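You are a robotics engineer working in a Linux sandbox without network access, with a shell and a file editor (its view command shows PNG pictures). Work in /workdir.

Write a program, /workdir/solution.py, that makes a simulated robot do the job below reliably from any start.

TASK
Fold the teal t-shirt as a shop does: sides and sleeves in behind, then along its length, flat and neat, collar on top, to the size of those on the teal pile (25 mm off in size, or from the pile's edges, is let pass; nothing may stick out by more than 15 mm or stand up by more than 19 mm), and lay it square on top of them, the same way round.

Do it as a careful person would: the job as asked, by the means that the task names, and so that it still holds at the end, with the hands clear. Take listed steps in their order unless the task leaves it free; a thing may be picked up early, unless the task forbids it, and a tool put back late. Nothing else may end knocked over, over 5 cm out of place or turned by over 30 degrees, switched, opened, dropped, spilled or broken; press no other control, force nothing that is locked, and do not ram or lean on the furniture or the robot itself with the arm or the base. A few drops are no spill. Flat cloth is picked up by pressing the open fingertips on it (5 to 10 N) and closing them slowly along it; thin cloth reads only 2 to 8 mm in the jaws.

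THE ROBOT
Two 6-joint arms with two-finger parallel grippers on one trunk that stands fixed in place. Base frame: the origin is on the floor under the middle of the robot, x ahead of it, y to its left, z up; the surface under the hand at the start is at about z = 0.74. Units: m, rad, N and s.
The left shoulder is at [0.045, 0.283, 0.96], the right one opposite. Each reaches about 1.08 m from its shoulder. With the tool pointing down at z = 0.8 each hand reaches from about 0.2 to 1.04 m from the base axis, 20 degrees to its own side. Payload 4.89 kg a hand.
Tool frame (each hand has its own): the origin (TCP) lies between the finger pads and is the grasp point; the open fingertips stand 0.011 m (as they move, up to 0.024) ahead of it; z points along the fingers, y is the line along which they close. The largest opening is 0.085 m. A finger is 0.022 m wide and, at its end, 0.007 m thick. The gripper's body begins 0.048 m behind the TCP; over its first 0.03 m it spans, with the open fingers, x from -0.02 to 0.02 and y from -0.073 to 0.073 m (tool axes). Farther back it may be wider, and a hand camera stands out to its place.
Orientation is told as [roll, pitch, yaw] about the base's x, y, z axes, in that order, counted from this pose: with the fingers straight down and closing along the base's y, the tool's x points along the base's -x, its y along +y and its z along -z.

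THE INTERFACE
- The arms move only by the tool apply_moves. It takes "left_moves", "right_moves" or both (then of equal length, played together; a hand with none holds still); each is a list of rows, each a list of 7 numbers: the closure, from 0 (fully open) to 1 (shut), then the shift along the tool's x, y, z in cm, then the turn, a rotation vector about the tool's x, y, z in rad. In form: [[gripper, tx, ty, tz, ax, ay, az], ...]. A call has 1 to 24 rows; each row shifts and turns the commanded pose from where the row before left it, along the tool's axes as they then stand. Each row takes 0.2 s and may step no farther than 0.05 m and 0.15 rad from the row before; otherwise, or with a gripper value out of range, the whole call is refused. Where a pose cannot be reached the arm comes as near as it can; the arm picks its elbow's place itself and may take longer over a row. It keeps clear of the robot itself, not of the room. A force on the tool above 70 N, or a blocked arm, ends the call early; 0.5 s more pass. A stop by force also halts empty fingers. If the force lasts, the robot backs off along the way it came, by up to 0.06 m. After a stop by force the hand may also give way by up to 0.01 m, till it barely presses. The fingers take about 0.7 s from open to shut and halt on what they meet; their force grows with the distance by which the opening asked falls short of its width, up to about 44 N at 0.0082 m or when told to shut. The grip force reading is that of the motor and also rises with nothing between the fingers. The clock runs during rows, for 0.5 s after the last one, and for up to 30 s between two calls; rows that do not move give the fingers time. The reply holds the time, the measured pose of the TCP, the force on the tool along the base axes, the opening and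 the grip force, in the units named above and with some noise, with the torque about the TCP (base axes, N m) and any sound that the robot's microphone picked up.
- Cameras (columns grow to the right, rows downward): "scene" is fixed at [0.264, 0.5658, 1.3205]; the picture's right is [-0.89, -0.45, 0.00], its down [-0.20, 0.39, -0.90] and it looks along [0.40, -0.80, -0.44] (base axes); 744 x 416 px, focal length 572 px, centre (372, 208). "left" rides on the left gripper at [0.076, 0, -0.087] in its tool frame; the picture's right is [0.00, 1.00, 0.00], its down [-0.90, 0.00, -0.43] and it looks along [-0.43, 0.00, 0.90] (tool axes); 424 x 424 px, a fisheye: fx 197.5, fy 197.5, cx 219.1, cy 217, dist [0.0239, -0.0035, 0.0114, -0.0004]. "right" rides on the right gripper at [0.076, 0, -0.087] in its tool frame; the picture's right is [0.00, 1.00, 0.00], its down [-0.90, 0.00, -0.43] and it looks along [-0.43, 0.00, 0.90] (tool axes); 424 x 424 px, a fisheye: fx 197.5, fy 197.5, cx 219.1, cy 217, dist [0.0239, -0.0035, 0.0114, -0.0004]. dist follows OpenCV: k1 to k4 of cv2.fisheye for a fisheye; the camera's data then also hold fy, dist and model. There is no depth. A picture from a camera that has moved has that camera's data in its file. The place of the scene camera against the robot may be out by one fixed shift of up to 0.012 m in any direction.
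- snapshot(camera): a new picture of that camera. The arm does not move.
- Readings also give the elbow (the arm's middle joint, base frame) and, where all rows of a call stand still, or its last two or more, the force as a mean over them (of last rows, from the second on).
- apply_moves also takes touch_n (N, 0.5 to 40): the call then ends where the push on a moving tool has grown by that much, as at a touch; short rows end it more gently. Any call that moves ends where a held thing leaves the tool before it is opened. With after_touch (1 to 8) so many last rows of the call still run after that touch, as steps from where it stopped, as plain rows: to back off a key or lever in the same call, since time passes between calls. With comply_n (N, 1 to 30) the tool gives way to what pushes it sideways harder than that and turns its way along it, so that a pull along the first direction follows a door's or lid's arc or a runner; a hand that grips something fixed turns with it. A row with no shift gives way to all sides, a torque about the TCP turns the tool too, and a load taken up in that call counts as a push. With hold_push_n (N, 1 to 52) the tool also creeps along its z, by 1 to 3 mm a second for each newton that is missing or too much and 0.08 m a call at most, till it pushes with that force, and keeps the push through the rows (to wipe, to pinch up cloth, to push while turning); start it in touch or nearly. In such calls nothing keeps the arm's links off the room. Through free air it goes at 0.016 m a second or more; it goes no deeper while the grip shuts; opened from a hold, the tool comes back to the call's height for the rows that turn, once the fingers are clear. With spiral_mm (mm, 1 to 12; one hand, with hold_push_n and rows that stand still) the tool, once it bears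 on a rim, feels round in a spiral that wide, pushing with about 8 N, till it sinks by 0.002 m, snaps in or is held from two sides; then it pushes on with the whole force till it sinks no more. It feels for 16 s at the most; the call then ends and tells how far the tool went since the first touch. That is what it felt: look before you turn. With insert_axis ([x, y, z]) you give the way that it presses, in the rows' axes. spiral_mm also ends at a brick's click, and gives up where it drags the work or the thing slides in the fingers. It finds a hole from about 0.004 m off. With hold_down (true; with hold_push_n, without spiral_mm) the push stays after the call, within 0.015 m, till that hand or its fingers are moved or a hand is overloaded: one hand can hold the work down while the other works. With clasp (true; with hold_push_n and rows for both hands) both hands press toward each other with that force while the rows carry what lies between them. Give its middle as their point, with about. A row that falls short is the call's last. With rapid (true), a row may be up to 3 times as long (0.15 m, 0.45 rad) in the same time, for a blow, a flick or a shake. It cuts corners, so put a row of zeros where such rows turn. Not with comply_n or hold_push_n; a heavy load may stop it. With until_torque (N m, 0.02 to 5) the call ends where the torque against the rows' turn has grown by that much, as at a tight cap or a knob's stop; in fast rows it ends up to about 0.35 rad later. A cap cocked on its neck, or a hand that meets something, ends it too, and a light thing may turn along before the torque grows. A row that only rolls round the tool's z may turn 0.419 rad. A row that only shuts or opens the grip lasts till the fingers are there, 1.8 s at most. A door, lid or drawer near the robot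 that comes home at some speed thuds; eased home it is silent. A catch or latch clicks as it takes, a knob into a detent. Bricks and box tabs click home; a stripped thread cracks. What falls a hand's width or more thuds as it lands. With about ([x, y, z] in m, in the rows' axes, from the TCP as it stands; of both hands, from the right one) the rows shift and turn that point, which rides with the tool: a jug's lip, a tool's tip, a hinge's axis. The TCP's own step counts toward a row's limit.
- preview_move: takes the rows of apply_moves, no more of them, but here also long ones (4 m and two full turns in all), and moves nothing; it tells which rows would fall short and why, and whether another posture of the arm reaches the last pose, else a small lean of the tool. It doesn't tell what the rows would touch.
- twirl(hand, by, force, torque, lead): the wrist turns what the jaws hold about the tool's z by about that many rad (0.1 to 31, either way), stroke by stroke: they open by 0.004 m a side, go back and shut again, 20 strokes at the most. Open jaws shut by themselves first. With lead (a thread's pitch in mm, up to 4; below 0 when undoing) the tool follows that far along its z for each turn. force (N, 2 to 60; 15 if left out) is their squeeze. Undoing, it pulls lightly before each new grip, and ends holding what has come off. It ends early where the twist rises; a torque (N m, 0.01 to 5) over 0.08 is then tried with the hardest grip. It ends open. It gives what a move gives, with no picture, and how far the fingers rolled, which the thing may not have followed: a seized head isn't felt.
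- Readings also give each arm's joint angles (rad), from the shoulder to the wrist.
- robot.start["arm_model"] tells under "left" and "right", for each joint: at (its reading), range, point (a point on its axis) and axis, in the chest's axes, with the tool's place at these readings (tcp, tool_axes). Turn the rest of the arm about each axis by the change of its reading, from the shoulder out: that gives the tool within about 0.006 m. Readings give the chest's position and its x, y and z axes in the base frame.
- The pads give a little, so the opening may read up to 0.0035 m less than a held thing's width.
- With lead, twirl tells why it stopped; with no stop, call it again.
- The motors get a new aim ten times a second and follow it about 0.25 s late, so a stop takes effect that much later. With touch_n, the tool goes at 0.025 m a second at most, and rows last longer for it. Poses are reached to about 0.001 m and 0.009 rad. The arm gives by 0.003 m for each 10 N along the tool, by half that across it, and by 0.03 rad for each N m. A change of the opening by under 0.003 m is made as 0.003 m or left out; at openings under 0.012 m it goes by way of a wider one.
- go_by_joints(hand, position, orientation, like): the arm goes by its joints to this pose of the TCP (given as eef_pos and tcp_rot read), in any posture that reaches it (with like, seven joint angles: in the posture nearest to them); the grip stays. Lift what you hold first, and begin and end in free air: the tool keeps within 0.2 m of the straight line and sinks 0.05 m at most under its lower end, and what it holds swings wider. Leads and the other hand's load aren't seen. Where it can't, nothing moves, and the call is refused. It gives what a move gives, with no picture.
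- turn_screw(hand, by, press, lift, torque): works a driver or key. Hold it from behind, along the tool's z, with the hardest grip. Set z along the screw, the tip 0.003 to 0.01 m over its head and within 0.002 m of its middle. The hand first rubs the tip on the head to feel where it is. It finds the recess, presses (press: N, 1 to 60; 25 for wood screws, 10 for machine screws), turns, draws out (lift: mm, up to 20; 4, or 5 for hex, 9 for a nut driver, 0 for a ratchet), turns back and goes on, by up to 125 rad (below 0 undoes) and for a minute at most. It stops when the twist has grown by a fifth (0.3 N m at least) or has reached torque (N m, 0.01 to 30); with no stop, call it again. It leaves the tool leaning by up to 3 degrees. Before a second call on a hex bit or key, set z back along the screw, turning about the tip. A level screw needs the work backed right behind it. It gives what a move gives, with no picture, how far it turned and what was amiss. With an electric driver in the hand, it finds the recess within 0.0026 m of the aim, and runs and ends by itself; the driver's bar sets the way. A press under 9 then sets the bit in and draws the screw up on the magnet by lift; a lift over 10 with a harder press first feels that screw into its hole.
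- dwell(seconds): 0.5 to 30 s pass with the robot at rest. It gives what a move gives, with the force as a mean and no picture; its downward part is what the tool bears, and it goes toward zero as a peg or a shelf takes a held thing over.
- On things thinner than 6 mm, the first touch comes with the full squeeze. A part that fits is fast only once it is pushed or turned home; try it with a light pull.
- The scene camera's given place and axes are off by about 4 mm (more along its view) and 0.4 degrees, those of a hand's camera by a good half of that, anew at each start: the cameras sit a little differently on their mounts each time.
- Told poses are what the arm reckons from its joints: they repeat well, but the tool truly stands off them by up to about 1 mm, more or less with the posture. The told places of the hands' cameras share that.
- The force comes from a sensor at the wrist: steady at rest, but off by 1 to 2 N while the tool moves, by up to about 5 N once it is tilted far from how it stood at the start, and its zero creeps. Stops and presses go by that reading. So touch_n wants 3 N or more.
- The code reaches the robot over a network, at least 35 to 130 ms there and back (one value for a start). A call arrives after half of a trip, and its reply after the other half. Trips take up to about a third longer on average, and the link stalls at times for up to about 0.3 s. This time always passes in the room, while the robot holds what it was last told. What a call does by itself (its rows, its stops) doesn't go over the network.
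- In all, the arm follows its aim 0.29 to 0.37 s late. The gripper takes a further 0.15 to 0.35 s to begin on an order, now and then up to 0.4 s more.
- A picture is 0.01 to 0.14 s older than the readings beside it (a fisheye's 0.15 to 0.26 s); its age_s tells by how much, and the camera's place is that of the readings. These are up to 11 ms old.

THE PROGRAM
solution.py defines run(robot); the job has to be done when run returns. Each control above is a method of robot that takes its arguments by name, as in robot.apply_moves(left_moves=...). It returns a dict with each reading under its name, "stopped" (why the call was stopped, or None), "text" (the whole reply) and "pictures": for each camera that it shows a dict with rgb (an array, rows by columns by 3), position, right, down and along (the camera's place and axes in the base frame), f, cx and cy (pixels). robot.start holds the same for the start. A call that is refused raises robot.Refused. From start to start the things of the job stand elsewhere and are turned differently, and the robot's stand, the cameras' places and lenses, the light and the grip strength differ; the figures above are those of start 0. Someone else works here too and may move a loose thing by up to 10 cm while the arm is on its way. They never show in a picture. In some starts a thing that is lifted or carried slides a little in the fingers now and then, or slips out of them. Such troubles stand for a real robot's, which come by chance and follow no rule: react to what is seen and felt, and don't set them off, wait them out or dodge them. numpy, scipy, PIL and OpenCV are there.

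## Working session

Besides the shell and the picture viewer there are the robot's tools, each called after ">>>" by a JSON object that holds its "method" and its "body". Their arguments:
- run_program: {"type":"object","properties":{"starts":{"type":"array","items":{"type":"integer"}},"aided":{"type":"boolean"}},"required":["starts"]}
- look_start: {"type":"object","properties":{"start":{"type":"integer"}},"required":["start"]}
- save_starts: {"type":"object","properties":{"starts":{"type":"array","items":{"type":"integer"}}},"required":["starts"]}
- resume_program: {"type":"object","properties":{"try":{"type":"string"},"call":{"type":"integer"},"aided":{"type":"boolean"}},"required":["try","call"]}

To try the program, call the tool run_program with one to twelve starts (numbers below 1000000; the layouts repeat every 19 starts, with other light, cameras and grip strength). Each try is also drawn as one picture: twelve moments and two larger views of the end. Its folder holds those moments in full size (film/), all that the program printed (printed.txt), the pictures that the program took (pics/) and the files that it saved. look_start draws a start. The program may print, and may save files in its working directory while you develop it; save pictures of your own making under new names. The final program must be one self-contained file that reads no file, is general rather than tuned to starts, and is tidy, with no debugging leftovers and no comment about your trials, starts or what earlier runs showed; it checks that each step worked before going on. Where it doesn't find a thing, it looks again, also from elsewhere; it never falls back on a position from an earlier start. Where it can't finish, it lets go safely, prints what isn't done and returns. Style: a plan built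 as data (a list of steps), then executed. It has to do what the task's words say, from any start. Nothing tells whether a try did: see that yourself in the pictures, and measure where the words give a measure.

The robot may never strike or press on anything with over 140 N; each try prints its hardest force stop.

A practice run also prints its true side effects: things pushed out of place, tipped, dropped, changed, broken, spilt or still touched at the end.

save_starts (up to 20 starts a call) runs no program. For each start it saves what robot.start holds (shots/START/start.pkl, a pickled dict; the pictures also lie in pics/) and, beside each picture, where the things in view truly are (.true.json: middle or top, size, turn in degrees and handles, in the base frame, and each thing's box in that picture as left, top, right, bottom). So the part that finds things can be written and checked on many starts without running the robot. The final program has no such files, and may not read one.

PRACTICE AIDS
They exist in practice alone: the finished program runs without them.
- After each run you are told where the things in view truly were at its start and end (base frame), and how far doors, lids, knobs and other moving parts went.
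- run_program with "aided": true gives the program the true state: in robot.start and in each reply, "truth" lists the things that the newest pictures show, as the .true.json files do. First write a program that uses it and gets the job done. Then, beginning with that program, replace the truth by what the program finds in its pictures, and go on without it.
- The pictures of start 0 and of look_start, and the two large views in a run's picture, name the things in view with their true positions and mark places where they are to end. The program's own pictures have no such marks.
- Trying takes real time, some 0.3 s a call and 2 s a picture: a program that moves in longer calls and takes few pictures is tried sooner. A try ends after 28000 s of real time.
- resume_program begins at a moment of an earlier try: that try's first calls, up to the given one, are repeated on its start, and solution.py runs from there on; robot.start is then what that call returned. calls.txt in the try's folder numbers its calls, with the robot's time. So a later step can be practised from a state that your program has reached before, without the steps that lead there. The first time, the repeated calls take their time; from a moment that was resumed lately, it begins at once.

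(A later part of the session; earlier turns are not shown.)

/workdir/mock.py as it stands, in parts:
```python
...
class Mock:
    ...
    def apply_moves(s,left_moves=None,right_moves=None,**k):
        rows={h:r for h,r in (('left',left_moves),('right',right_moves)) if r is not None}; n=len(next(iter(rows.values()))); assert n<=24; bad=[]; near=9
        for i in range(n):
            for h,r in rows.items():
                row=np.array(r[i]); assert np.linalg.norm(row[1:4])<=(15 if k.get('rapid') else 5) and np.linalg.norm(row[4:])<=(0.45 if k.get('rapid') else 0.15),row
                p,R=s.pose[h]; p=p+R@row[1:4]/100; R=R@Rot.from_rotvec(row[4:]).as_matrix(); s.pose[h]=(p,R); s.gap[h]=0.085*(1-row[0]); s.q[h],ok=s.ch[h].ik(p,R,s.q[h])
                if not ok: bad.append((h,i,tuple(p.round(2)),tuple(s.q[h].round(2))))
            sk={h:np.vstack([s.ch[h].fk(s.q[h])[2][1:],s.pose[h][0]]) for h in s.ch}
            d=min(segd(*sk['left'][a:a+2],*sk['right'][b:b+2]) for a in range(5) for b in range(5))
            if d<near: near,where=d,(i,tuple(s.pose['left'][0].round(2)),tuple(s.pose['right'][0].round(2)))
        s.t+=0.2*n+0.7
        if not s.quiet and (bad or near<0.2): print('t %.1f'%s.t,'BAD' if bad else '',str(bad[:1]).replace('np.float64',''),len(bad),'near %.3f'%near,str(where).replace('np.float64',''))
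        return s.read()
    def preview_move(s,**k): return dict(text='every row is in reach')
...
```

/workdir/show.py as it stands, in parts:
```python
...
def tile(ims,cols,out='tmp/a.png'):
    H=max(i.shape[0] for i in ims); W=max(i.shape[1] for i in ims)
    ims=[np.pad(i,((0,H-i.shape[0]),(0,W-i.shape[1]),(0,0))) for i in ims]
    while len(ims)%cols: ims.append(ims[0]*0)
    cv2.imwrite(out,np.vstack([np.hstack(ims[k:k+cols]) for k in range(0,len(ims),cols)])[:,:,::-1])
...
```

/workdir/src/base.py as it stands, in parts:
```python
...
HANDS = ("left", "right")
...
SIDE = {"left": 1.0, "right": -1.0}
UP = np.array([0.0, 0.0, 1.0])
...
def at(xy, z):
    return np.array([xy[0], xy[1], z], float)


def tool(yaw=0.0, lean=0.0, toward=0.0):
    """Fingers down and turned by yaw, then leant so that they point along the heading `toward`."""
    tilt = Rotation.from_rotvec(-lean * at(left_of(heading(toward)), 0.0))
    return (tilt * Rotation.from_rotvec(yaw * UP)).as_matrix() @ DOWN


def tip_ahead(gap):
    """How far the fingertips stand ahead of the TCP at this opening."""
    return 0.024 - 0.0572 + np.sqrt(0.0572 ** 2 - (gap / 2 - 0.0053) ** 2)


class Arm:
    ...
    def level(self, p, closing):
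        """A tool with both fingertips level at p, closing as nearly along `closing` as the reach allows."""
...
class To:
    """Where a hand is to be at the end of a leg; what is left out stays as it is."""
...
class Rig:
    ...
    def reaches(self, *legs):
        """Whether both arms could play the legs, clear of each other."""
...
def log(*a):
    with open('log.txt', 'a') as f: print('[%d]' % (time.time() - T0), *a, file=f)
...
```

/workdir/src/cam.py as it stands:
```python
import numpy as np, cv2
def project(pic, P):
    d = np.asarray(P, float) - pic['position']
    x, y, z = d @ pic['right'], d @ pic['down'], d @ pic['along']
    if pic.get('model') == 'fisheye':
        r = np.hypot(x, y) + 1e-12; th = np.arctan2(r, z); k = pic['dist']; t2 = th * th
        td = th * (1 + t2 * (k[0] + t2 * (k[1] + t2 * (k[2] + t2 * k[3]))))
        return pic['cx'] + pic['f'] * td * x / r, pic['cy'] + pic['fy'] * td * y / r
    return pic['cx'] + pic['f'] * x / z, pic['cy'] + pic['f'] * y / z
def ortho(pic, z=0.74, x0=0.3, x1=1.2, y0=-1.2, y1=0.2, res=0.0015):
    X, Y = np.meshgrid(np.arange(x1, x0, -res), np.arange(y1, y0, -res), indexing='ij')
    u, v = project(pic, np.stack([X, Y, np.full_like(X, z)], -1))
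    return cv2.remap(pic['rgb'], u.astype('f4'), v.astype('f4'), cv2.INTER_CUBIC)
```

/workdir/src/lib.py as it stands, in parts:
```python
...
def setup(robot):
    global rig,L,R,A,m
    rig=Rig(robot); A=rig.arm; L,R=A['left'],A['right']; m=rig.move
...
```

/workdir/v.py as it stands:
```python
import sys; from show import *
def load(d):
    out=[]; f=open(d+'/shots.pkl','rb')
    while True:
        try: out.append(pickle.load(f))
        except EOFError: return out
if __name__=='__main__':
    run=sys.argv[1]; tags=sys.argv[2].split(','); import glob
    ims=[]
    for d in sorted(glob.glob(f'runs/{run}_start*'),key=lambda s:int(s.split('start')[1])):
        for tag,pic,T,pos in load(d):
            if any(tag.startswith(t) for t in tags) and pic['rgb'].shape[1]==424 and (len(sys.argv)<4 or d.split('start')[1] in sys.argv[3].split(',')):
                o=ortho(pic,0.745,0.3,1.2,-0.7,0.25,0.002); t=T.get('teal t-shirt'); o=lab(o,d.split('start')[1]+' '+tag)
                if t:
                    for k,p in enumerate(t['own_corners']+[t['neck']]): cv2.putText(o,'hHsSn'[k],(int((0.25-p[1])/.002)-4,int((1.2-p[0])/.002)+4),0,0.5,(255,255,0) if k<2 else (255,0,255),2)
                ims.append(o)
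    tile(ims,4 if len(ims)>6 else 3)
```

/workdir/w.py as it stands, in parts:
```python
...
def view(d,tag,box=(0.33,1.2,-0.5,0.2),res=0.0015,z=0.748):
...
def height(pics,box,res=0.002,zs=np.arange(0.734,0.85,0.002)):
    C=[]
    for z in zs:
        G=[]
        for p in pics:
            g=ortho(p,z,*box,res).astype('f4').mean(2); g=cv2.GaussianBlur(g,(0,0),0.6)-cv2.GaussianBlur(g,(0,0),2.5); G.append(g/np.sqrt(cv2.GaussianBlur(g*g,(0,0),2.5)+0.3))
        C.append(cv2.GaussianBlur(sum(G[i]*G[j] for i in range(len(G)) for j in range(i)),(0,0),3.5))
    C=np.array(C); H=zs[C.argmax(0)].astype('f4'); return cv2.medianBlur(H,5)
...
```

View /workdir/tmp/a.png

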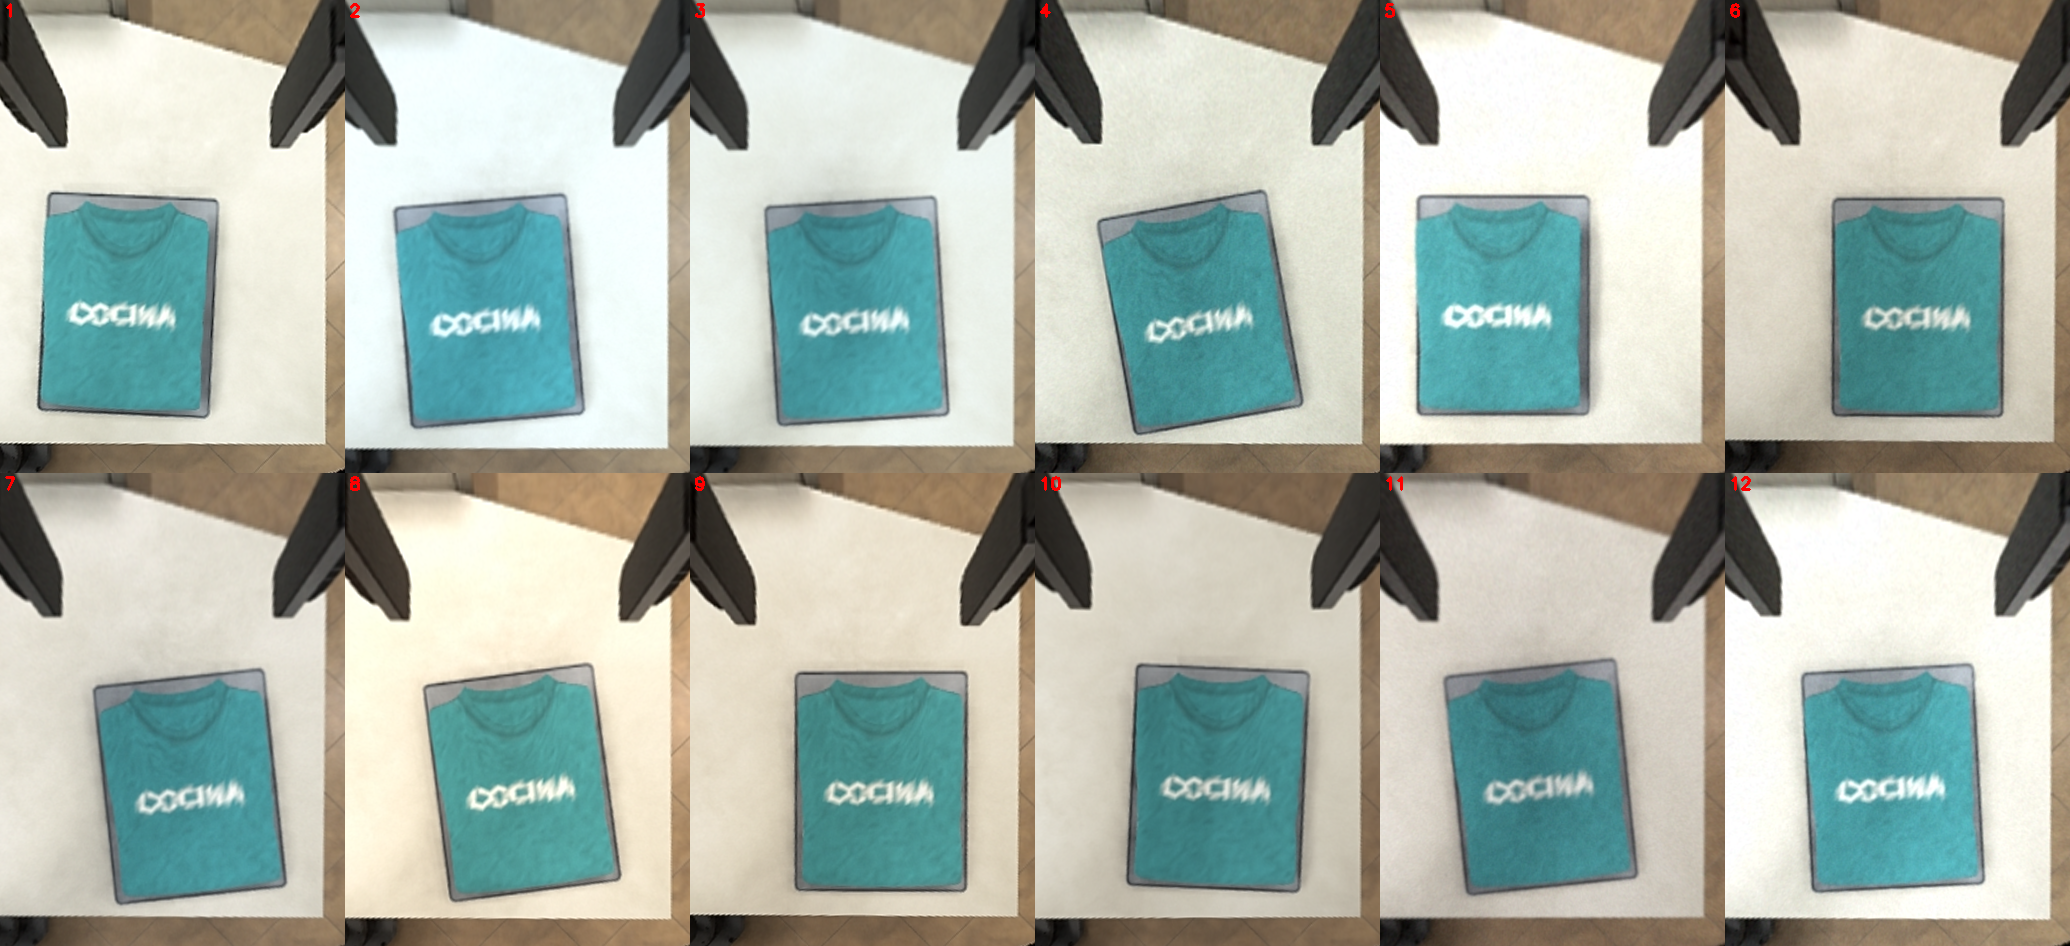

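View /workdir/tmp/b.png

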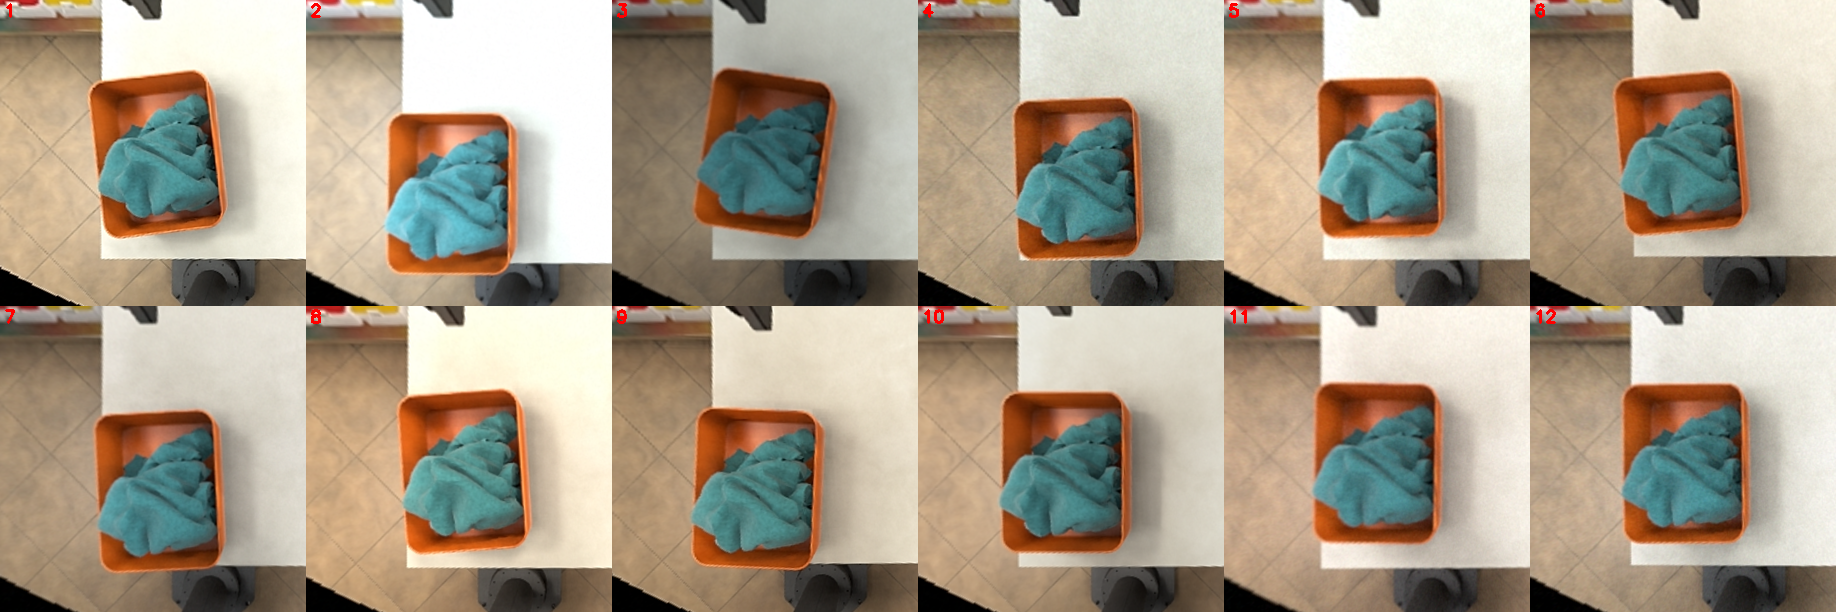

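```bash
cd /workdir; cat > src/p2.py <<'E'
def run(robot):
    setup(robot); m(dict(left=To((0.6,0.1,1.15)),right=To((0.6,-0.35,1.15))))
    def pose(h,p,yaw,lean,toward,z=0.742,gap=0.05):
        r=tool(yaw,lean,toward); return To(at(p,z)-tip_ahead(gap)*r[:,2],gap,yaw,r)
    def lev(h,p):
        y,l=A[h].level(at(p,0.76),np.array([0,1.])); return pose(h,p,y,l,y),(round(y,2),round(l,2))
    def up(t): return To(t.pos+0.3*UP,t.gap,t.yaw)
    for x in (0.89,0.91,0.93):
        t,i=lev('left',(x,-0.19))
        log('CR',x,i,[(l,rig.reaches(dict(left=up(t),right=To((0.6,-0.35,1.1))),dict(left=t),dict(right=pose('right',(x-0.215,-0.19),0,l,0.5)))) for l in (0,0.3)])
    for x in (0.91,0.95,0.99):
        t,i=lev('right',(x,-0.25))
        log('CL',x,i,[(l,y,rig.reaches(dict(right=up(t),left=To((0.65,0.05,1.0))),dict(right=t),dict(left=pose('left',(x-0.215,-0.25),y,l,y)))) for l,y in ((0,0),(0.4,-0.5),(0.7,-0.6),(0.5,-1.2),(0.75,-1.2))])
    for yaw in (np.pi/2,-np.pi/2):
      for y in (-0.35,-0.22):
        for x in (0.27,0.31,0.35):
            log('END',round(yaw,1),y,x,[(l,rig.reaches({h:pose(h,(0.6,y+0.108*SIDE[h]),yaw,0,0,1.0,0.) for h in HANDS},{h:pose(h,(x,y+0.108*SIDE[h]),yaw,l,0,0.8,0.) for h in HANDS})) for l in (0,0.25,0.5)])
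    for p,yaw,l,t in (((0.88,-0.85),0,0.5,0),((0.88,-0.85),0,0.7,0),((0.22,-0.8),0,0,0),((0.22,-0.8),0,0.25,0),((0.73,-0.83),-np.pi/2,0,0),((0.45,-1.05),np.pi/2,0,0),((0.45,-1.05),-np.pi/2,0.2,np.pi/2)):
        log('PUSH',p,yaw,l,rig.reaches(dict(right=pose('right',p,yaw,l,t,0.8)),dict(right=pose('right',p,yaw,l,t))))
E
cat src/base.py src/cam.py src/lib.py src/p2.py > solution.py
```

```text
(no output)
```

>>> {"method": "run_program", "body": {"starts": [0], "aided": true}}

```text
start 0: the program ran to its end; ended at 7 s after 65 calls; force stops 0; side effects: none; picture: runs/021_start0/film.png
truly, at the start (base frame, m): teal t-shirt middle [0.603, -0.038, 0.788], its own corners (two of the hem, then the upper outer ends) [[0.612, -0.132, 0.748], [0.584, -0.027, 0.746], [0.734, -0.118, 0.756], [0.544, -0.108, 0.745]], the middle of its top edge [0.636, 0.073, 0.748], 12% lying open; laundry basket middle [0.626, -0.03, 0.782], turned -90.0 degrees
truly, at the end (base frame, m): teal t-shirt middle [0.603, -0.038, 0.788], its own corners (two of the hem, then the upper outer ends) [[0.612, -0.132, 0.748], [0.584, -0.027, 0.746], [0.734, -0.118, 0.756], [0.544, -0.108, 0.745]], the middle of its top edge [0.636, 0.073, 0.748], 12% lying open; laundry basket middle [0.626, -0.03, 0.782], turned -90.0 degrees
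```

```bash
cd /workdir; cut -c1-260 runs/021_start0/log.txt | sed 's/np.float64//g'
```

```text
[1]   1.1 rows 2 dt 1.1 ('l', [0.6, 0.0997, 1.1498], [0.2, 0.5, -0.3], 0.0853) ('r', [0.6002, -0.3494, 1.1494], [0.1, -0.2, -0.6], 0.0853)   
[1] preview right hand would fall short: row 3 (row 3: the arm would meet the other arm; short by 0.135 m and 0.0 rad; another posture of the arm reaches the last pose)
[2] preview right hand would fall short: row 3 (row 3: the arm would meet the other arm; short by 0.111 m and 0.087 rad; another posture of the arm reaches the last pose)
[2] CR 0.89 ((-0.13), (0.65)) [(0, False), (0.3, False)]
[2] preview right hand would fall short: row 3 (row 3: the arm would meet the other arm; short by 0.099 m and 0.0 rad; another posture of the arm reaches the last pose)
[3] preview right hand would fall short: row 3 (row 3: the arm would meet the other arm; short by 0.06 m and 0.052 rad; another posture of the arm reaches the last pose)
[3] CR 0.91 ((-0.25), (0.7)) [(0, False), (0.3, False)]
[3] CR 0.93 ((-0.49), (0.75)) [(0, True), (0.3, True)]
[5] CL 0.91 ((0.0), (0.0)) [(0, 0, True), (0.4, -0.5, True), (0.7, -0.6, True), (0.5, -1.2, True), (0.75, -1.2, True)]
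[5] preview left hand would fall short: row 3 (row 3: joint 3 at its end (1 is at the shoulder); short by 0.037 m and 0.0 rad; no clear posture reaches the last pose from here; it does with the tool turned by [-0.367, -0.367, 0.0] rad about the base axes)
[7] CL 0.95 ((-0.0), (0.0)) [(0, 0, False), (0.4, -0.5, True), (0.7, -0.6, True), (0.5, -1.2, True), (0.75, -1.2, True)]
[7] preview left hand would fall short: row 3 (row 3: joint 3 at its end (1 is at the shoulder); short by 0.078 m and 0.0 rad; no clear posture reaches the last pose from here)
[9] CL 0.99 ((0.0), (0.15)) [(0, 0, False), (0.4, -0.5, True), (0.7, -0.6, True), (0.5, -1.2, True), (0.75, -1.2, True)]
[10] preview right hand would fall short: row 2 (row 2: the arm would meet the robot's body; short by 0.027 m and 0.0 rad; no clear posture reaches the last pose from here; it does with the tool turned by [-0.262, 0.0, 0.0] rad about the base axes)
[10] preview left hand would fall short: row 2 (row 2: the arm would meet the other arm; short by 0.029 m and 0.017 rad; another posture of the arm reaches the last pose) right hand would fall short: row 2 (row 2: the arm would meet the robot's body; short by 
[11] preview left hand would fall short: row 2 (row 2: the arm would meet the other arm; short by 0.071 m and 0.105 rad; no clear posture reaches the last pose from here; it does with the tool turned by [-0.227, 0.0, -0.122] rad about the base axes) right hand
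[11] END 1.6 -0.35 0.27 [(0, False), (0.25, False), (0.5, False)]
[12] preview right hand would fall short: row 2 (row 2: the arm would meet the robot's body; short by 0.054 m and 0.035 rad; another posture of the arm reaches the last pose)
[13] preview left hand would fall short: row 2 (row 2: the arm would meet the other arm; short by 0.043 m and 0.052 rad; no clear posture reaches the last pose from here; it does with the tool turned by [-0.227, 0.0, -0.122] rad about the base axes) right hand
[13] END 1.6 -0.35 0.31 [(0, True), (0.25, False), (0.5, False)]
[13] preview right hand would fall short: row 2 (row 2: the arm would meet the robot's body; short by 0.026 m and 0.017 rad; no clear posture reaches the last pose from here; it does with the tool turned by [-0.175, -0.192, -0.052] rad about the base axes)
[14] preview left hand would fall short: row 2 (row 2: the arm would meet the other arm; short by 0.016 m and 0.017 rad; another posture of the arm reaches the last pose) right hand would fall short: row 2 (row 2: the arm would meet the robot's body; short by 
[14] END 1.6 -0.35 0.35 [(0, True), (0.25, False), (0.5, False)]
[15] preview right hand would fall short: row 2 (row 2: the arm would meet the robot's body; short by 0.017 m and 0.0 rad; no clear posture reaches the last pose from here; it does with the tool turned by [0.0, -0.262, 0.0] rad about the base axes)
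[15] preview right hand would fall short: row 2 (row 2: the arm would meet the robot's body; short by 0.073 m and 0.052 rad; another posture of the arm reaches the last pose)
[16] preview right hand would fall short: row 2 (row 2: the arm would meet the robot's body; short by 0.119 m and 0.14 rad; no clear posture reaches the last pose from here; it does with the tool turned by [-0.157, 0.192, -0.087] rad about the base axes)
[16] END 1.6 -0.22 0.27 [(0, False), (0.25, False), (0.5, False)]
[17] preview right hand would fall short: row 2 (row 2: the arm would meet the robot's body; short by 0.046 m and 0.035 rad; another posture of the arm reaches the last pose)
[17] preview right hand would fall short: row 2 (row 2: the arm would meet the robot's body; short by 0.092 m and 0.14 rad; no clear posture reaches the last pose from here; it does with the tool turned by [-0.227, 0.0, -0.122] rad about the base axes)
[17] END 1.6 -0.22 0.31 [(0, True), (0.25, False), (0.5, False)]
[18] preview right hand would fall short: row 2 (row 2: the arm would meet the robot's body; short by 0.017 m and 0.017 rad; no clear posture reaches the last pose from here; it does with the tool turned by [0.0, -0.262, 0.0] rad about the base axes)
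[19] preview right hand would fall short: row 2 (row 2: the arm would meet the robot's body; short by 0.065 m and 0.105 rad; another posture of the arm reaches the last pose)
[19] END 1.6 -0.22 0.35 [(0, True), (0.25, False), (0.5, False)]
[19] preview right hand would fall short: row 2 (row 2: the arm would meet the robot's body; short by 0.027 m and 0.0 rad; no clear posture reaches the last pose from here; it does with the tool turned by [0.0, 0.262, 0.0] rad about the base axes)
[20] preview left hand would fall short: row 2 (row 2: the arm would meet the other arm; short by 0.029 m and 0.017 rad; another posture of the arm reaches the last pose) right hand would fall short: row 2 (row 2: the arm would meet the robot's body; short by 
[21] preview left hand would fall short: row 2 (row 2: the arm would meet the other arm; short by 0.071 m and 0.105 rad; no clear posture reaches the last pose from here; it does with the tool turned by [0.0, 0.262, 0.0] rad about the base axes) right hand wou
[21] END -1.6 -0.35 0.27 [(0, False), (0.25, False), (0.5, False)]
[22] preview right hand would fall short: row 2 (row 2: the arm would meet the robot's body; short by 0.054 m and 0.035 rad; another posture of the arm reaches the last pose)
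[23] preview left hand would fall short: row 2 (row 2: the arm would meet the other arm; short by 0.043 m and 0.052 rad; no clear posture reaches the last pose from here; it does with the tool turned by [0.0, 0.262, 0.0] rad about the base axes) right hand wou
[23] END -1.6 -0.35 0.31 [(0, True), (0.25, False), (0.5, False)]
[24] preview right hand would fall short: row 2 (row 2: the arm would meet the robot's body; short by 0.026 m and 0.017 rad; no clear posture reaches the last pose from here; it does with the tool turned by [0.0, 0.262, 0.0] rad about the base axes)
[25] preview left hand would fall short: row 2 (row 2: the arm would meet the other arm; short by 0.016 m and 0.017 rad; another posture of the arm reaches the last pose) right hand would fall short: row 2 (row 2: the arm would meet the robot's body; short by 
[25] END -1.6 -0.35 0.35 [(0, True), (0.25, False), (0.5, False)]
[26] preview right hand would fall short: row 2 (row 2: the arm would meet the robot's body; short by 0.017 m and 0.0 rad; no clear posture reaches the last pose from here; it does with the tool turned by [0.0, 0.262, 0.0] rad about the base axes)
[26] preview right hand would fall short: row 2 (row 2: the arm would meet the robot's body; short by 0.073 m and 0.052 rad; another posture of the arm reaches the last pose)
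[27] preview right hand would fall short: row 2 (row 2: the arm would meet the robot's body; short by 0.119 m and 0.14 rad; no clear posture reaches the last pose from here; it does with the tool turned by [0.0, 0.262, 0.0] rad about the base axes)
[27] END -1.6 -0.22 0.27 [(0, False), (0.25, False), (0.5, False)]
[28] preview right hand would fall short: row 2 (row 2: the arm would meet the robot's body; short by 0.046 m and 0.035 rad; another posture of the arm reaches the last pose)
[28] preview right hand would fall short: row 2 (row 2: the arm would meet the robot's body; short by 0.092 m and 0.14 rad; no clear posture reaches the last pose from here; it does with the tool turned by [0.0, 0.262, 0.0] rad about the base axes)
[28] END -1.6 -0.22 0.31 [(0, True), (0.25, False), (0.5, False)]
[29] preview right hand would fall short: row 2 (row 2: the arm would meet the robot's body; short by 0.017 m and 0.017 rad; no clear posture reaches the last pose from here; it does with the tool turned by [0.0, 0.262, 0.0] rad about the base axes)
[29] preview right hand would fall short: row 2 (row 2: the arm would meet the robot's body; short by 0.065 m and 0.105 rad; another posture of the arm reaches the last pose)
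[29] END -1.6 -0.22 0.35 [(0, True), (0.25, False), (0.5, False)]
[30] PUSH (0.88, -0.85) 0 0.5 True
[30] PUSH (0.88, -0.85) 0 0.7 True
[30] PUSH (0.22, -0.8) 0 0 True
[31] PUSH (0.22, -0.8) 0 0.25 True
[31] PUSH (0.73, -0.83) -1.5707963267948966 0 True
[31] PUSH (0.45, -1.05) 1.5707963267948966 0 True
[32] PUSH (0.45, -1.05) -1.5707963267948966 0.2 True
```

```bash
cd /workdir
mkdir -p fin; cat > fin/a_geom.py <<'E'
"""Folds the teal t-shirt as a shop does and lays it on the teal pile.

The shirt is taken from the basket, shaken out with both hands and laid flat, face up.  Each side
is tucked in behind by lifting the shirt along the fold and laying it down again.  The strip is
then lifted across its length and laid on the pile.  The basket and the tray under the pile are
slid about to make room and to bring the pile within reach of both hands, and are put back.
"""
from collections import namedtuple

import cv2
import numpy as np
from scipy.spatial.transform import Rotation

HANDS = ("left", "right")
OTHER = {"left": "right", "right": "left"}
SIDE = {"left": 1.0, "right": -1.0}
UP = np.array([0.0, 0.0, 1.0])
FINGERS_DOWN = np.diag([-1.0, 1.0, -1.0])
OPEN = 0.085
CAMERA_BEHIND = 0.076

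TABLE = 0.74
TABLE_NEAR, TABLE_LEFT = 0.39, 0.125
TRAY_SIZE, TRAY_TOP = np.array([0.402, 0.315]), TABLE + 0.01
PILE_SIZE, PILE_TOP = np.array([0.372, 0.286]), TABLE + 0.043
BASKET_SIZE, BASKET_TOP = np.array([0.29, 0.22]), TABLE + 0.085


class Setback(Exception):
    """A step did not work."""


def expect(condition, complaint):
    if not condition:
        raise Setback(complaint)


# ---------------------------------------------------------------- geometry

def norm(v):
    return np.linalg.norm(v, axis=-1)


def unit(v):
    return np.asarray(v, float) / (norm(v) + 1e-12)


def heading(angle):
    return np.array([np.cos(angle), np.sin(angle)])


def angle_of(v):
    return float(np.arctan2(v[1], v[0]))


def left_of(v):
    return np.array([-v[1], v[0]])


def wrap(angle, period=2 * np.pi):
    return (angle + period / 2) % period - period / 2


def at(xy, z):
    return np.array([xy[0], xy[1], z], float)


class Frame:
    """A place and a heading on the table: u runs along the heading, v to its left."""

    def __init__(self, origin, angle):
        self.origin, self.angle = np.asarray(origin, float)[:2], float(angle)
        self.axes = np.stack([heading(angle), left_of(heading(angle))])

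    def xy(self, uv):
        return self.origin + np.asarray(uv, float) @ self.axes

    def uv(self, xy):
        return (np.asarray(xy, float)[..., :2] - self.origin) @ self.axes.T

    def near(self, other, distance, angle):
        return norm(self.origin - other.origin) < distance and abs(wrap(self.angle - other.angle)) < angle


E
cat > fin/b_arms.py <<'E'
# ---------------------------------------------------------------- arms

def tool(yaw, lean=(0.0, 0.0)):
    """Fingers down and turned by yaw, then leant so that they point along the level vector `lean` (rad)."""
    return (Rotation.from_rotvec(-at(left_of(lean), 0.0)) * Rotation.from_rotvec(yaw * UP)).as_matrix() @ FINGERS_DOWN


def tip_ahead(gap):
    """How far the fingertips, which swing on links, stand ahead of the TCP at this opening."""
    return np.sqrt(0.0572 ** 2 - (gap / 2 - 0.0053) ** 2) - 0.0332


# Where a hand is to be at the end of a leg: the place of its fingertips, their gap, its yaw and its
# lean.  What is left out stays as it is; unless `exact`, the hand leans further if the reach needs it.
To = namedtuple("To", "tip gap yaw lean exact", defaults=(None, None, None, (0.0, 0.0), False))
STILL = {"right": To(), "rows": 2}


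class Arm:
    """One arm: its commanded pose and what it can reach."""

    def __init__(self, name, start):
        model = start["arm_model"][name]
        joints = np.array(model["point"]) + start["chest position"]
        tcp = np.array(model["tcp"]) + start["chest position"]
        normal = unit(model["axis"][1])
        flat = joints - np.outer(joints @ normal, normal)
        self.name = name
        self.base = joints[0]
        self.span = norm(flat[3] - flat[1]) + norm(flat[4] - flat[3])
        self.offset = (joints[5] - joints[0]) @ normal
        self.wrist = abs((joints[6] - joints[5]) @ model["axis"][5])
        self.hand = abs((tcp - joints[5]) @ model["axis"][6])
        self.gap, self.yaw = OPEN, 0.0
        self.sync(start)

    def sync(self, reading):
        self.pos = np.array(reading[self.name + "_eef_pos"], float)
        turn = Rotation.from_euler("xyz", reading[self.name + "_tcp_rot"])
        self.rot = turn.as_matrix() @ FINGERS_DOWN
        self.yaw += wrap(2 * np.arctan2(*turn.as_quat()[2:]) - self.yaw)

    @property
    def tip(self):
        return self.pos + tip_ahead(self.gap) * self.rot[:, 2]

    @property
    def lean(self):
        return unit(self.rot[:2, 2]) * np.arccos(np.clip(-self.rot[2, 2], -1.0, 1.0))

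    def shifted(self, by, gap=None):
        return To(self.tip + by, gap, self.yaw, self.lean, True)

    def bearing(self, point):
        return angle_of(np.asarray(point)[:2] - self.base[:2])

    def slack(self, tip, rot):
        """By how much the arm is longer than this pose needs."""
        centre = tip - (self.hand + 0.02) * rot[:, 2] - self.base
        plane = angle_of(centre) - np.arcsin(np.clip(self.offset / norm(centre[:2]), -1.0, 1.0))
        normal = at(left_of(heading(plane)), 0.0)
        return self.span - norm(centre - self.offset * normal - self.wrist * unit(np.cross(rot[:, 2], normal)))

    def within_reach(self, tip, yaw, lean):
        """The tool with the least further lean that reaches this place with ease."""
        options = []
        for more in np.arange(0.0, 1.9, 0.05):
            rot = tool(yaw, np.asarray(lean) + more * heading(self.bearing(tip)))
            options.append((self.slack(tip, rot), rot))
            if options[-1][0] > 0.016:
                break
        return max(options, key=lambda option: option[0])[1]

    def level(self, point, closing):
        """Yaw and lean that set both fingertips on the table, closing along `closing` as nearly as the reach allows."""
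        bearing = self.bearing(point)
        wanted = bearing + wrap(angle_of(closing) - np.pi / 2 - bearing, np.pi)
        options = [(lean + abs(yaw - wanted) / 2, yaw, lean)
                   for yaw in np.linspace(wanted, bearing, 6) for lean in np.arange(0.0, 0.76, 0.05)]
        for _, yaw, lean in sorted(options):
            if self.slack(at(point, TABLE), tool(yaw, lean * heading(yaw))) > 0.008:
                return yaw, lean
        return bearing, 0.75

    def aim(self, to):
        """Takes this aim as the commanded pose."""
        self.gap = self.gap if to.gap is None else to.gap
        if to.tip is not None:
            tip = np.asarray(to.tip, float)
            self.yaw = self.yaw if to.yaw is None else to.yaw
            self.rot = tool(self.yaw, to.lean) if to.exact else self.within_reach(tip, self.yaw, to.lean)
            self.pos = tip - tip_ahead(self.gap) * self.rot[:, 2]


class Rig:
    """Both arms.  A leg is a dict with a `To` for each hand that moves, and with `step` (m a row) or `rows`."""

    def __init__(self, robot):
        self.robot = robot
        self.reading = robot.start
        self.arms = {name: Arm(name, robot.start) for name in HANDS}

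    def rows(self, leg, whole=False):
        starts, count = {}, leg.get("rows", 1)
        for name, arm in self.arms.items():
            pos, rot = arm.pos, arm.rot
            arm.aim(leg.get(name, To()))
            shift, turn = arm.pos - pos, Rotation.from_matrix(rot.T @ arm.rot).as_rotvec()
            starts[name] = rot, shift, turn
            count = max(count, int(np.ceil(max(norm(shift) / leg.get("step", 0.13), norm(turn) / 0.4) - 1e-6)))
        count = 1 if whole else count
        rows = {}
        for name, (rot, shift, turn) in starts.items():
            axes = rot @ Rotation.from_rotvec(np.outer(np.arange(count) / count, turn)).as_matrix()
            closure = float(np.clip(1 - self.arms[name].gap / OPEN, 0.0, 1.0))
            rows[name] = [[closure, *(100 * shift @ a / count).tolist(), *(turn / count).tolist()] for a in axes]
        return rows

    def play(self, *legs, **options):
        """Plays the legs in as few calls as possible; tells whether the hands got to their end."""
        used = [name for name in HANDS if any(name in leg for leg in legs)]
        parts = [self.rows(leg) for leg in legs]
        rows = {name: [row for part in parts for row in part[name]] for name in used}
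        arrived = True
        for first in range(0, len(rows[used[0]]), 24):
            batch = {name + "_moves": rows[name][first:first + 24] for name in used}
            sizes = np.concatenate(list(batch.values()))
            rapid = bool(norm(sizes[:, 1:4]).max() > 4.95 or norm(sizes[:, 4:]).max() > 0.149)
            self.reading = self.robot.apply_moves(**batch, **options, **({"rapid": True} if rapid else {}))
            arrived = not self.reading["stopped"] and "short" not in self.reading["text"]
            if not arrived:
                break
        arrived = arrived and all(norm(self.reading[name + "_eef_pos"] - self.arms[name].pos) < 0.015 for name in used)
        if not arrived:
            for name in used:
                self.arms[name].sync(self.reading)
        return arrived

    def move(self, *legs, **options):
        expect(self.play(*legs, **options), "a move was stopped or fell short")

    def reaches(self, *legs):
        """Whether the arms could play the legs, clear of each other."""
        kept = {name: dict(vars(arm)) for name, arm in self.arms.items()}
        parts = [self.rows(leg, whole=True) for leg in legs]
        for name, arm in self.arms.items():
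            vars(arm).update(kept[name])
        reply = self.robot.preview_move(**{name + "_moves": [part[name][0] for part in parts] for name in HANDS})
        return "fall short" not in reply["text"]

    def holds(self, name):
        return self.arms[name].gap == 0.0 and self.reading[name + "_finger_gap"] > 0.0007

    def carry(self, *legs):
        """Moves, and checks that each shut hand still holds its thing."""
        self.move(*legs)
        expect(all(self.holds(name) for name in HANDS if self.arms[name].gap == 0.0), "a hand lost its hold")

    def pinch(self, spots, gap=0.05, thickness=0.0):
        """Presses the open fingertips on the cloth and shuts them along it.

        `spots` gives for each hand a point and a list of (yaw, lean), best first.
        """
        for choice in range(max(len(ways) for _, ways in spots.values())):
            legs = [{} for _ in range(5)]
            for name, (point, ways) in spots.items():
                yaw, lean = ways[min(choice, len(ways) - 1)]
                z = TABLE - 0.0003 + thickness + 0.009 * np.sin(abs(lean))
                for leg, (above, opening) in zip(legs, ((0.08, gap), (0.015, gap), (0, gap), (0, gap / 2), (0, 0.0))):
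                    leg[name] = To(at(point, z + above), opening, yaw, lean * heading(yaw), above < 0.05)
            if self.reaches(*legs[:3]):
                self.move(*legs)
                expect(all(self.holds(name) for name in spots), "a pinch took no cloth")
                return
        raise Setback("the cloth lies out of reach")

    def let_go(self, *names):
        self.move({name: To(gap=0.025) for name in names})
        self.move({name: self.arms[name].shifted(0.04 * UP - 0.02 * self.arms[name].rot[:, 2]) for name in names}
                  | {"step": 0.03})


class Bar:
    """Both hands as the ends of a bar.  At angle 0 it lies across the table with the left hand on the left."""

    def __init__(self, rig):
        self.rig = rig
        left, right = (rig.arms[name].tip for name in HANDS)
        self.centre = (left + right)[:2] / 2
        self.width = norm(left - right)
        self.angle = wrap(angle_of(left - right) - np.pi / 2)
        self.twist = {name: rig.arms[name].yaw - self.angle for name in HANDS}
        self.inward = {name: 0.0 for name in HANDS}

    def to(self, centre, z, angle=0.0, lean=0.0, step=0.05):
        frame = Frame(centre, angle)
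        return {name: To(at(frame.xy((0.0, SIDE[name] * self.width / 2)), z), None, angle + self.twist[name],
                         np.array([lean, -SIDE[name] * self.inward[name]]) @ frame.axes)
                for name in HANDS} | {"step": step}

    def stretch(self, most, ease):
        """Draws the hands apart till the cloth pulls; from then on they keep `ease` closer than that."""
        left, right = (self.rig.arms[name] for name in HANDS)
        apart = unit(left.tip - right.tip) * most / 2
        self.rig.play({"left": left.shifted(apart), "right": right.shifted(-apart), "step": 0.01}, touch_n=4.0)
        expect(all(self.rig.holds(name) for name in HANDS), "a hand lost its hold")
        self.width = norm(left.tip - right.tip) - ease


E
cat > fin/c_sight.py <<'E'
# ---------------------------------------------------------------- sight

CELL = 0.002
MAP_CORNER, MAP_CELLS = np.array([0.16, -1.2]), (550, 760)

# The left half of the flat shirt's outline; u runs from the middle of the hem to the collar.
HEM = [(0.0, 0.0), (0.0, 0.228)]
FLANK = [(0.0, 0.228), (0.39, 0.228)]
SLEEVE = [(0.40, 0.232), (0.383, 0.28), (0.504, 0.35), (0.607, 0.2)]
SHOULDER = [(0.607, 0.2), (0.655, 0.09), (0.674, 0.072), (0.663, 0.03), (0.662, 0.0)]
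SHIRT_LENGTH = 0.674
LOGO_AT = 0.495


def outline(left=(), right=()):
    """Points and outward normals along left-hand lines, and along the mirror images of others."""
    points, normals = [], []
    for side, lines in ((1.0, left), (-1.0, right)):
        for line in map(np.array, lines):
            for a, b in zip(line, line[1:]):
                count = int(np.ceil(norm(b - a) / 0.015))
                points.extend((a + np.outer((np.arange(count) + 0.5) / count, b - a)) * [1.0, side])
                normals.extend([left_of(unit(b - a)) * [1.0, side]] * count)
    return np.array(points), np.array(normals)


def box_outline(size):
    u, v = size / 2
    half = [(-u, 0.0), (-u, v), (u, v), (u, 0.0)]
    return outline([half], [half])


def pile_outline():
    u, v = PILE_SIZE / 2
    half = [(-u, 0.0), (-u, v), (u - 0.037, v)] + [(u - SHIRT_LENGTH + a, b) for a, b in SHOULDER[1:]]
    return outline([half], [half])


def cells_of(xy):
    return np.rint((xy - MAP_CORNER) / CELL).astype(int)


def points_of(mask):
    return MAP_CORNER + CELL * np.argwhere(mask)


MAP_POINTS = points_of(np.ones(MAP_CELLS, bool))


def locate(image, shape, guesses, shift, turn, band):
    """The frame, within shift and turn of a guess, in which the outline best parts high cells from low ones.

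    Also tells how well it does, from 0 to 1.  An edge counts if it is within about `band` of the outline.
    """
    values = cv2.GaussianBlur(image.astype(np.float32), (0, 0), band / CELL / 2).ravel()
    points, normals = shape
    stride = np.array([MAP_CELLS[1], 1])

    def search(guess, shift, turn, step):
        count, size = int(np.ceil(shift / step)), max(1, round(step / CELL))
        moves = size * np.mgrid[-count:count + 1, -count:count + 1].reshape(2, -1).T
        pivot, best = points.mean(0), (-1.0, guess)
        for angle in guess.angle + np.linspace(-turn, turn, 2 * int(np.ceil(turn * 0.2 / step)) + 1):
            frame = Frame(Frame(guess.xy(pivot), angle).xy(-pivot), angle)
            inner, outer = (values.take((moves @ stride)[:, None] + cells_of(frame.xy(points + out * normals)) @ stride,
                                        mode="clip") for out in (-band, band))
            scores = (inner - outer).mean(1)
            if scores.max() > best[0]:
                best = float(scores.max()), Frame(frame.origin + CELL * moves[scores.argmax()], angle)
        return best

    step = CELL * max(2, round(0.7 * band / CELL))
    rough = max((search(guess, shift, turn, step) for guess in guesses), key=lambda found: found[0],
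                default=(0.0, None))[1]
    return (None, 0.0) if rough is None else search(rough, step, step / 0.2, CELL)[::-1]


def blobs(mask, least=0.01):
    """The connected parts of a mask that cover at least that many square metres, filled, the largest first."""
    contours, _ = cv2.findContours(mask.astype(np.uint8), cv2.RETR_EXTERNAL, cv2.CHAIN_APPROX_NONE)
    contours = sorted((c for c in contours if cv2.contourArea(c) * CELL ** 2 > least), key=cv2.contourArea)
    return [cv2.drawContours(np.zeros(MAP_CELLS, np.uint8), [c], 0, 1, -1) > 0 for c in contours[::-1]]


def covered_by(frame, size):
    return np.all(np.abs(frame.uv(MAP_POINTS)) < np.asarray(size) / 2, axis=1).reshape(MAP_CELLS)


class View:
    """A picture of a hand's fisheye camera, read as a map of the table at any height."""

    def __init__(self, picture):
        self.picture = picture

    def sample(self, points):
        """The colours that the camera saw toward a grid of points."""
        p = self.picture
        rays = (points - p["position"]).astype(np.float32)
        x, y, z = (rays @ np.asarray(p[axis], np.float32) for axis in ("right", "down", "along"))
        radius = np.hypot(x, y) + 1e-9
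        off_axis = np.arctan2(radius, z)
        bent = off_axis * np.polyval(np.float32([*p["dist"][::-1], 1.0]), off_axis ** 2) / radius
        columns, rows = p["cx"] + p["f"] * bent * x, p["cy"] + p["fy"] * bent * y
        return cv2.remap(p["rgb"], np.float32(columns), np.float32(rows), cv2.INTER_CUBIC).astype(np.float32)

    def colours(self, z):
        points = np.column_stack([MAP_POINTS, np.full(len(MAP_POINTS), z)]).reshape(*MAP_CELLS, 3)
        return cv2.split(cv2.GaussianBlur(self.sample(points), (0, 0), 0.8))

    def teal(self, z):
        r, g, b = self.colours(z)
        return (r < 0.76 * np.minimum(g, b)) & (g > 25) & (np.abs(g - b) < 0.3 * g)

    def basket(self, angle):
        r, g, b = self.colours(BASKET_TOP)
        hulls = np.zeros(MAP_CELLS, np.uint8)
        guesses = []
        for blob in blobs((r > 1.5 * g) & (r > 2.1 * b) & (r > 45), 0.008):
            cv2.fillConvexPoly(hulls, cv2.convexHull(cv2.findNonZero(blob.astype(np.uint8))), 1)
            points = points_of(blob)
            guesses.append(Frame((points.min(0) + points.max(0)) / 2, angle))
        frame, score = locate(hulls, box_outline(BASKET_SIZE), guesses, 0.06, 1.0, 0.008)
        return frame if score > 0.4 else None

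    def pile(self, last=None, z=PILE_TOP - 0.004):
        teal = blobs(self.teal(z), 0.04)
        guesses = [Frame(points_of(blob).mean(0), 0.0) for blob in teal] + ([last] if last else [])
        frame, score = locate(sum(teal, np.zeros(MAP_CELLS)), pile_outline(), guesses, 0.05, 0.8, 0.012)
        return frame if score > 0.45 else None

    def tray(self, pile):
        grey = sum(self.colours(TRAY_TOP))
        white = np.percentile(grey[covered_by(pile, TRAY_SIZE + 0.15)], 85)
        frame, score = locate(np.clip((0.85 - grey / white) / 0.2, 0.0, 1.0), box_outline(TRAY_SIZE),
                              [pile], 0.03, 0.1, 0.008)
        return frame if score > 0.3 else pile


class Cloth:
    """The shirt as one view shows it on the table, beside the tray."""

    def __init__(self, view, tray, z=TABLE + 0.006):
        teal = view.teal(z) & ~covered_by(tray, TRAY_SIZE + 0.01)
        found = [blob for blob in blobs(teal) if points_of(blob)[:, 0].max() > TABLE_NEAR]
        expect(found, "the shirt is not in view")
        self.mask = found[0]
        self.points = points_of(self.mask)
        self.centre = self.points.mean(0)
        self.print = points_of(self.mask & ~teal)

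    def extreme(self, direction, near=None, within=0.08):
        points = self.points if near is None else self.points[norm(self.points - near) < within]
        expect(len(points) > 12, "a corner of the shirt is missing")
        return points[np.argsort(-(points @ direction))[:12]].mean(0)

    def farthest(self, origin):
        return self.points[np.argsort(-norm(self.points - origin))[:8]].mean(0)

    def inward(self, point):
        return unit(self.points[norm(self.points - point) < 0.05].mean(0) - point)

    def span(self, frame, axis, offset):
        """From where to where the cloth covers the line that runs along one axis of the frame at this offset."""
        uv = frame.uv(self.points)
        along = uv[np.abs(uv[:, 1 - axis] - offset) < 0.004, axis]
        expect(len(along), "the shirt is not where it should be")
        return along.min(), along.max()

    def shows_logo(self, frame):
        return np.all(np.abs(frame.uv(self.print) - (LOGO_AT, 0.0)) < (0.07, 0.12), axis=1).sum() * CELL ** 2 > 0.0008

    def find(self, shape, angle, turn, shift=0.1):
        """Where a part of the shirt's outline lies, and how well it fits."""
        guess = Frame(self.centre - 0.36 * heading(angle), angle)
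        return locate(self.mask, shape, [guess], shift, turn, 0.02)


E
cat fin/a_geom.py fin/b_arms.py fin/c_sight.py > tmp/vis.py; cat > t1.py <<'E'
import sys,time; sys.path.insert(0,'tmp'); from vis import *
from v import load; import pickle
e=[]
for k in range(1,13):
    S=load(f'runs/004_start{k}')[0]; row=[]
    for p,T in S:
        T={t['name']:t for t in T}; v=View(p); t0=time.time(); f=v.pile(); t=v.tray(f) if f else None; b=v.basket(0.)
        for g,n in ((f,'folded teal t-shirt'),(t,'uniform tray'),(b,'laundry basket')):
            row.append('%4.0f %4.0f %4.1f'%(*(1000*(g.origin-T[n]['centre'][:2])),np.degrees(g.angle)-T[n]['yaw']-90) if g and n in T else str(g)[:6].ljust(14))
    p,T=S[0]; T={t['name']:t for t in T}; m=blobs(View(p).teal(0.85)&covered_by(View(p).basket(0.),BASKET_SIZE))[0]; d=cv2.distanceTransform(m.astype('u1'),cv2.DIST_L2,5); q=points_of(d>0.9*d.max()).mean(0)
    print(k,' | '.join(row),'%.2f'%(time.time()-t0),np.round(View(p).basket(0.).uv(q),3))
E
python3 t1.py
```

```text
1 <vis.F         | <vis.F         |    0   -5 -0.8 |  -19    0  0.8 |   -2   -5  0.2 | None           0.30 [-0.025 -0.014]
2 <vis.F         | <vis.F         |   -7    0 -0.6 |  -16   -0  1.5 |   -5    4 -0.3 | None           0.26 [-0.014 -0.015]
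3 <vis.F         | <vis.F         |   -3   -4  0.0 |  -15   -2  1.9 |   -3   -0 -0.5 | None           0.26 [-0.017 -0.018]
4 <vis.F         | <vis.F         |   -2   -8  0.3 |  -11  -11  2.1 |    1   -8  0.1 | None           0.26 [-0.018 -0.01 ]
5 <vis.F         | <vis.F         |    0   -5  0.7 |  -13    3  1.0 |    1   -1  0.6 | None           0.22 [-0.023 -0.007]
6 <vis.F         | <vis.F         |    5  -11 -0.5 |  -18   -9  2.0 |    2  -11 -0.4 | None           0.22 [-0.027 -0.011]
7 <vis.F         | <vis.F         |    0   -6 -0.8 |  -13   -8  1.1 |    1    0  0.3 | None           0.24 [-0.018 -0.012]
8 <vis.F         | <vis.F         |   -4   -6 -0.1 |  -22  -11  1.2 |   -4   -5 -0.4 | None           0.23 [-0.024 -0.01 ]
9 <vis.F         | <vis.F         |    1   -8 -0.9 |  -18   -6  2.0 |    2   -8 -0.4 | None           0.29 [-0.015 -0.018]
10 <vis.F         | <vis.F         |   -2   -7  0.0 |  -13    4  1.4 |    2   -1  0.5 | None           0.28 [-0.022 -0.011]
11 <vis.F         | <vis.F         |   -5    1 -0.1 |  -12   -5  2.1 |    0    1 -0.3 | None           0.29 [-0.022 -0.014]
12 <vis.F         | <vis.F         |    0   -6 -1.0 |  -15   -4  0.8 |   -2   -2 -0.1 | None           0.28 [-0.023 -0.011]
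```

```bash
cd /workdir; cat > t2.py <<'E'
import sys,time; sys.path.insert(0,'tmp'); from vis import *
from v import load,tile,lab; import pickle
def draw(view,z,items,box=(0.25,1.2,-0.7,0.25),k=1):
    im=np.clip(cv2.merge(view.colours(z)),0,255).astype('u1'); im=cv2.resize(im,None,fx=k,fy=k,interpolation=cv2.INTER_CUBIC)
    for P,c in items:
        for i,j in np.rint(((np.atleast_2d(P)-MAP_CORNER)/CELL+0.5)*k-0.5).astype(int): cv2.circle(im,(int(j),int(i)),1 if len(np.atleast_2d(P))>4 else 4,c,-1)
    (i0,j0),(i1,j1)=cells_of(np.array([box[0],box[2]]))*k,cells_of(np.array([box[1],box[3]]))*k
    return im[i0:i1,j0:j1][::-1,::-1]
if __name__=='__main__':
    ims=[]
    for k in (3,6):
        p,T=load(f'runs/004_start{k}')[0][1]; print([t for t in T if 'fold' in t['name']]); v=View(p); f=v.pile()
        ims.append(draw(v,0.779,[(f.xy(pile_outline()[0]),(255,0,0))],(0.4,0.92,-1.05,-0.58),2))
    whole=outline(*[[HEM,FLANK,SLEEVE,SHOULDER]]*2); far=Frame((0.6,-0.95),0)
    for d,tag,a in (('020_start2','flat',np.pi),('020_start2','tuckA',-np.pi/2),('007_start1','flat',np.pi),('007_start3','flat',np.pi),('007_start5','flat',np.pi),('010_start0','flat',np.pi)):
        p=[p for t,p,T,_ in load('runs/'+d) if t==tag and p['rgb'].shape[1]==424][0]; v=View(p); c=Cloth(v,far); t0=time.time(); f,s=c.find(outline(*[[HEM,FLANK,SHOULDER]]*2),a,0.5)
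        ims.append(lab(draw(v,0.746,[(f.xy(whole[0]),(255,0,0)),(f.xy((LOGO_AT,0)),(255,255,0))]),'%.2f %s %.2f'%(s,c.shows_logo(f),time.time()-t0)))
    tile(ims,4)
E
python3 t2.py
```

```text
[{'name': 'folded teal t-shirt', 'centre': [0.645, -0.797, 0.773], 'size': [0.286, 0.372, 0.02], 'yaw': -86.0, 'tilt': 0, 'foot_top_z': [0.764, 0.783]}, {'name': 'folded teal t-shirt', 'centre': [0.653, -0.795, 0.753], 'size': [0.286, 0.372, 0.02], 'yaw': -87.0, 'tilt': 0, 'foot_top_z': [0.74, 0.766]}]
[{'name': 'folded teal t-shirt', 'centre': [0.646, -0.832, 0.773], 'size': [0.286, 0.372, 0.02], 'yaw': -90.0, 'tilt': 0, 'foot_top_z': [0.764, 0.783]}, {'name': 'folded teal t-shirt', 'centre': [0.655, -0.835, 0.753], 'size': [0.286, 0.372, 0.02], 'yaw': -91.0, 'tilt': 0, 'foot_top_z': [0.74, 0.766]}]
```

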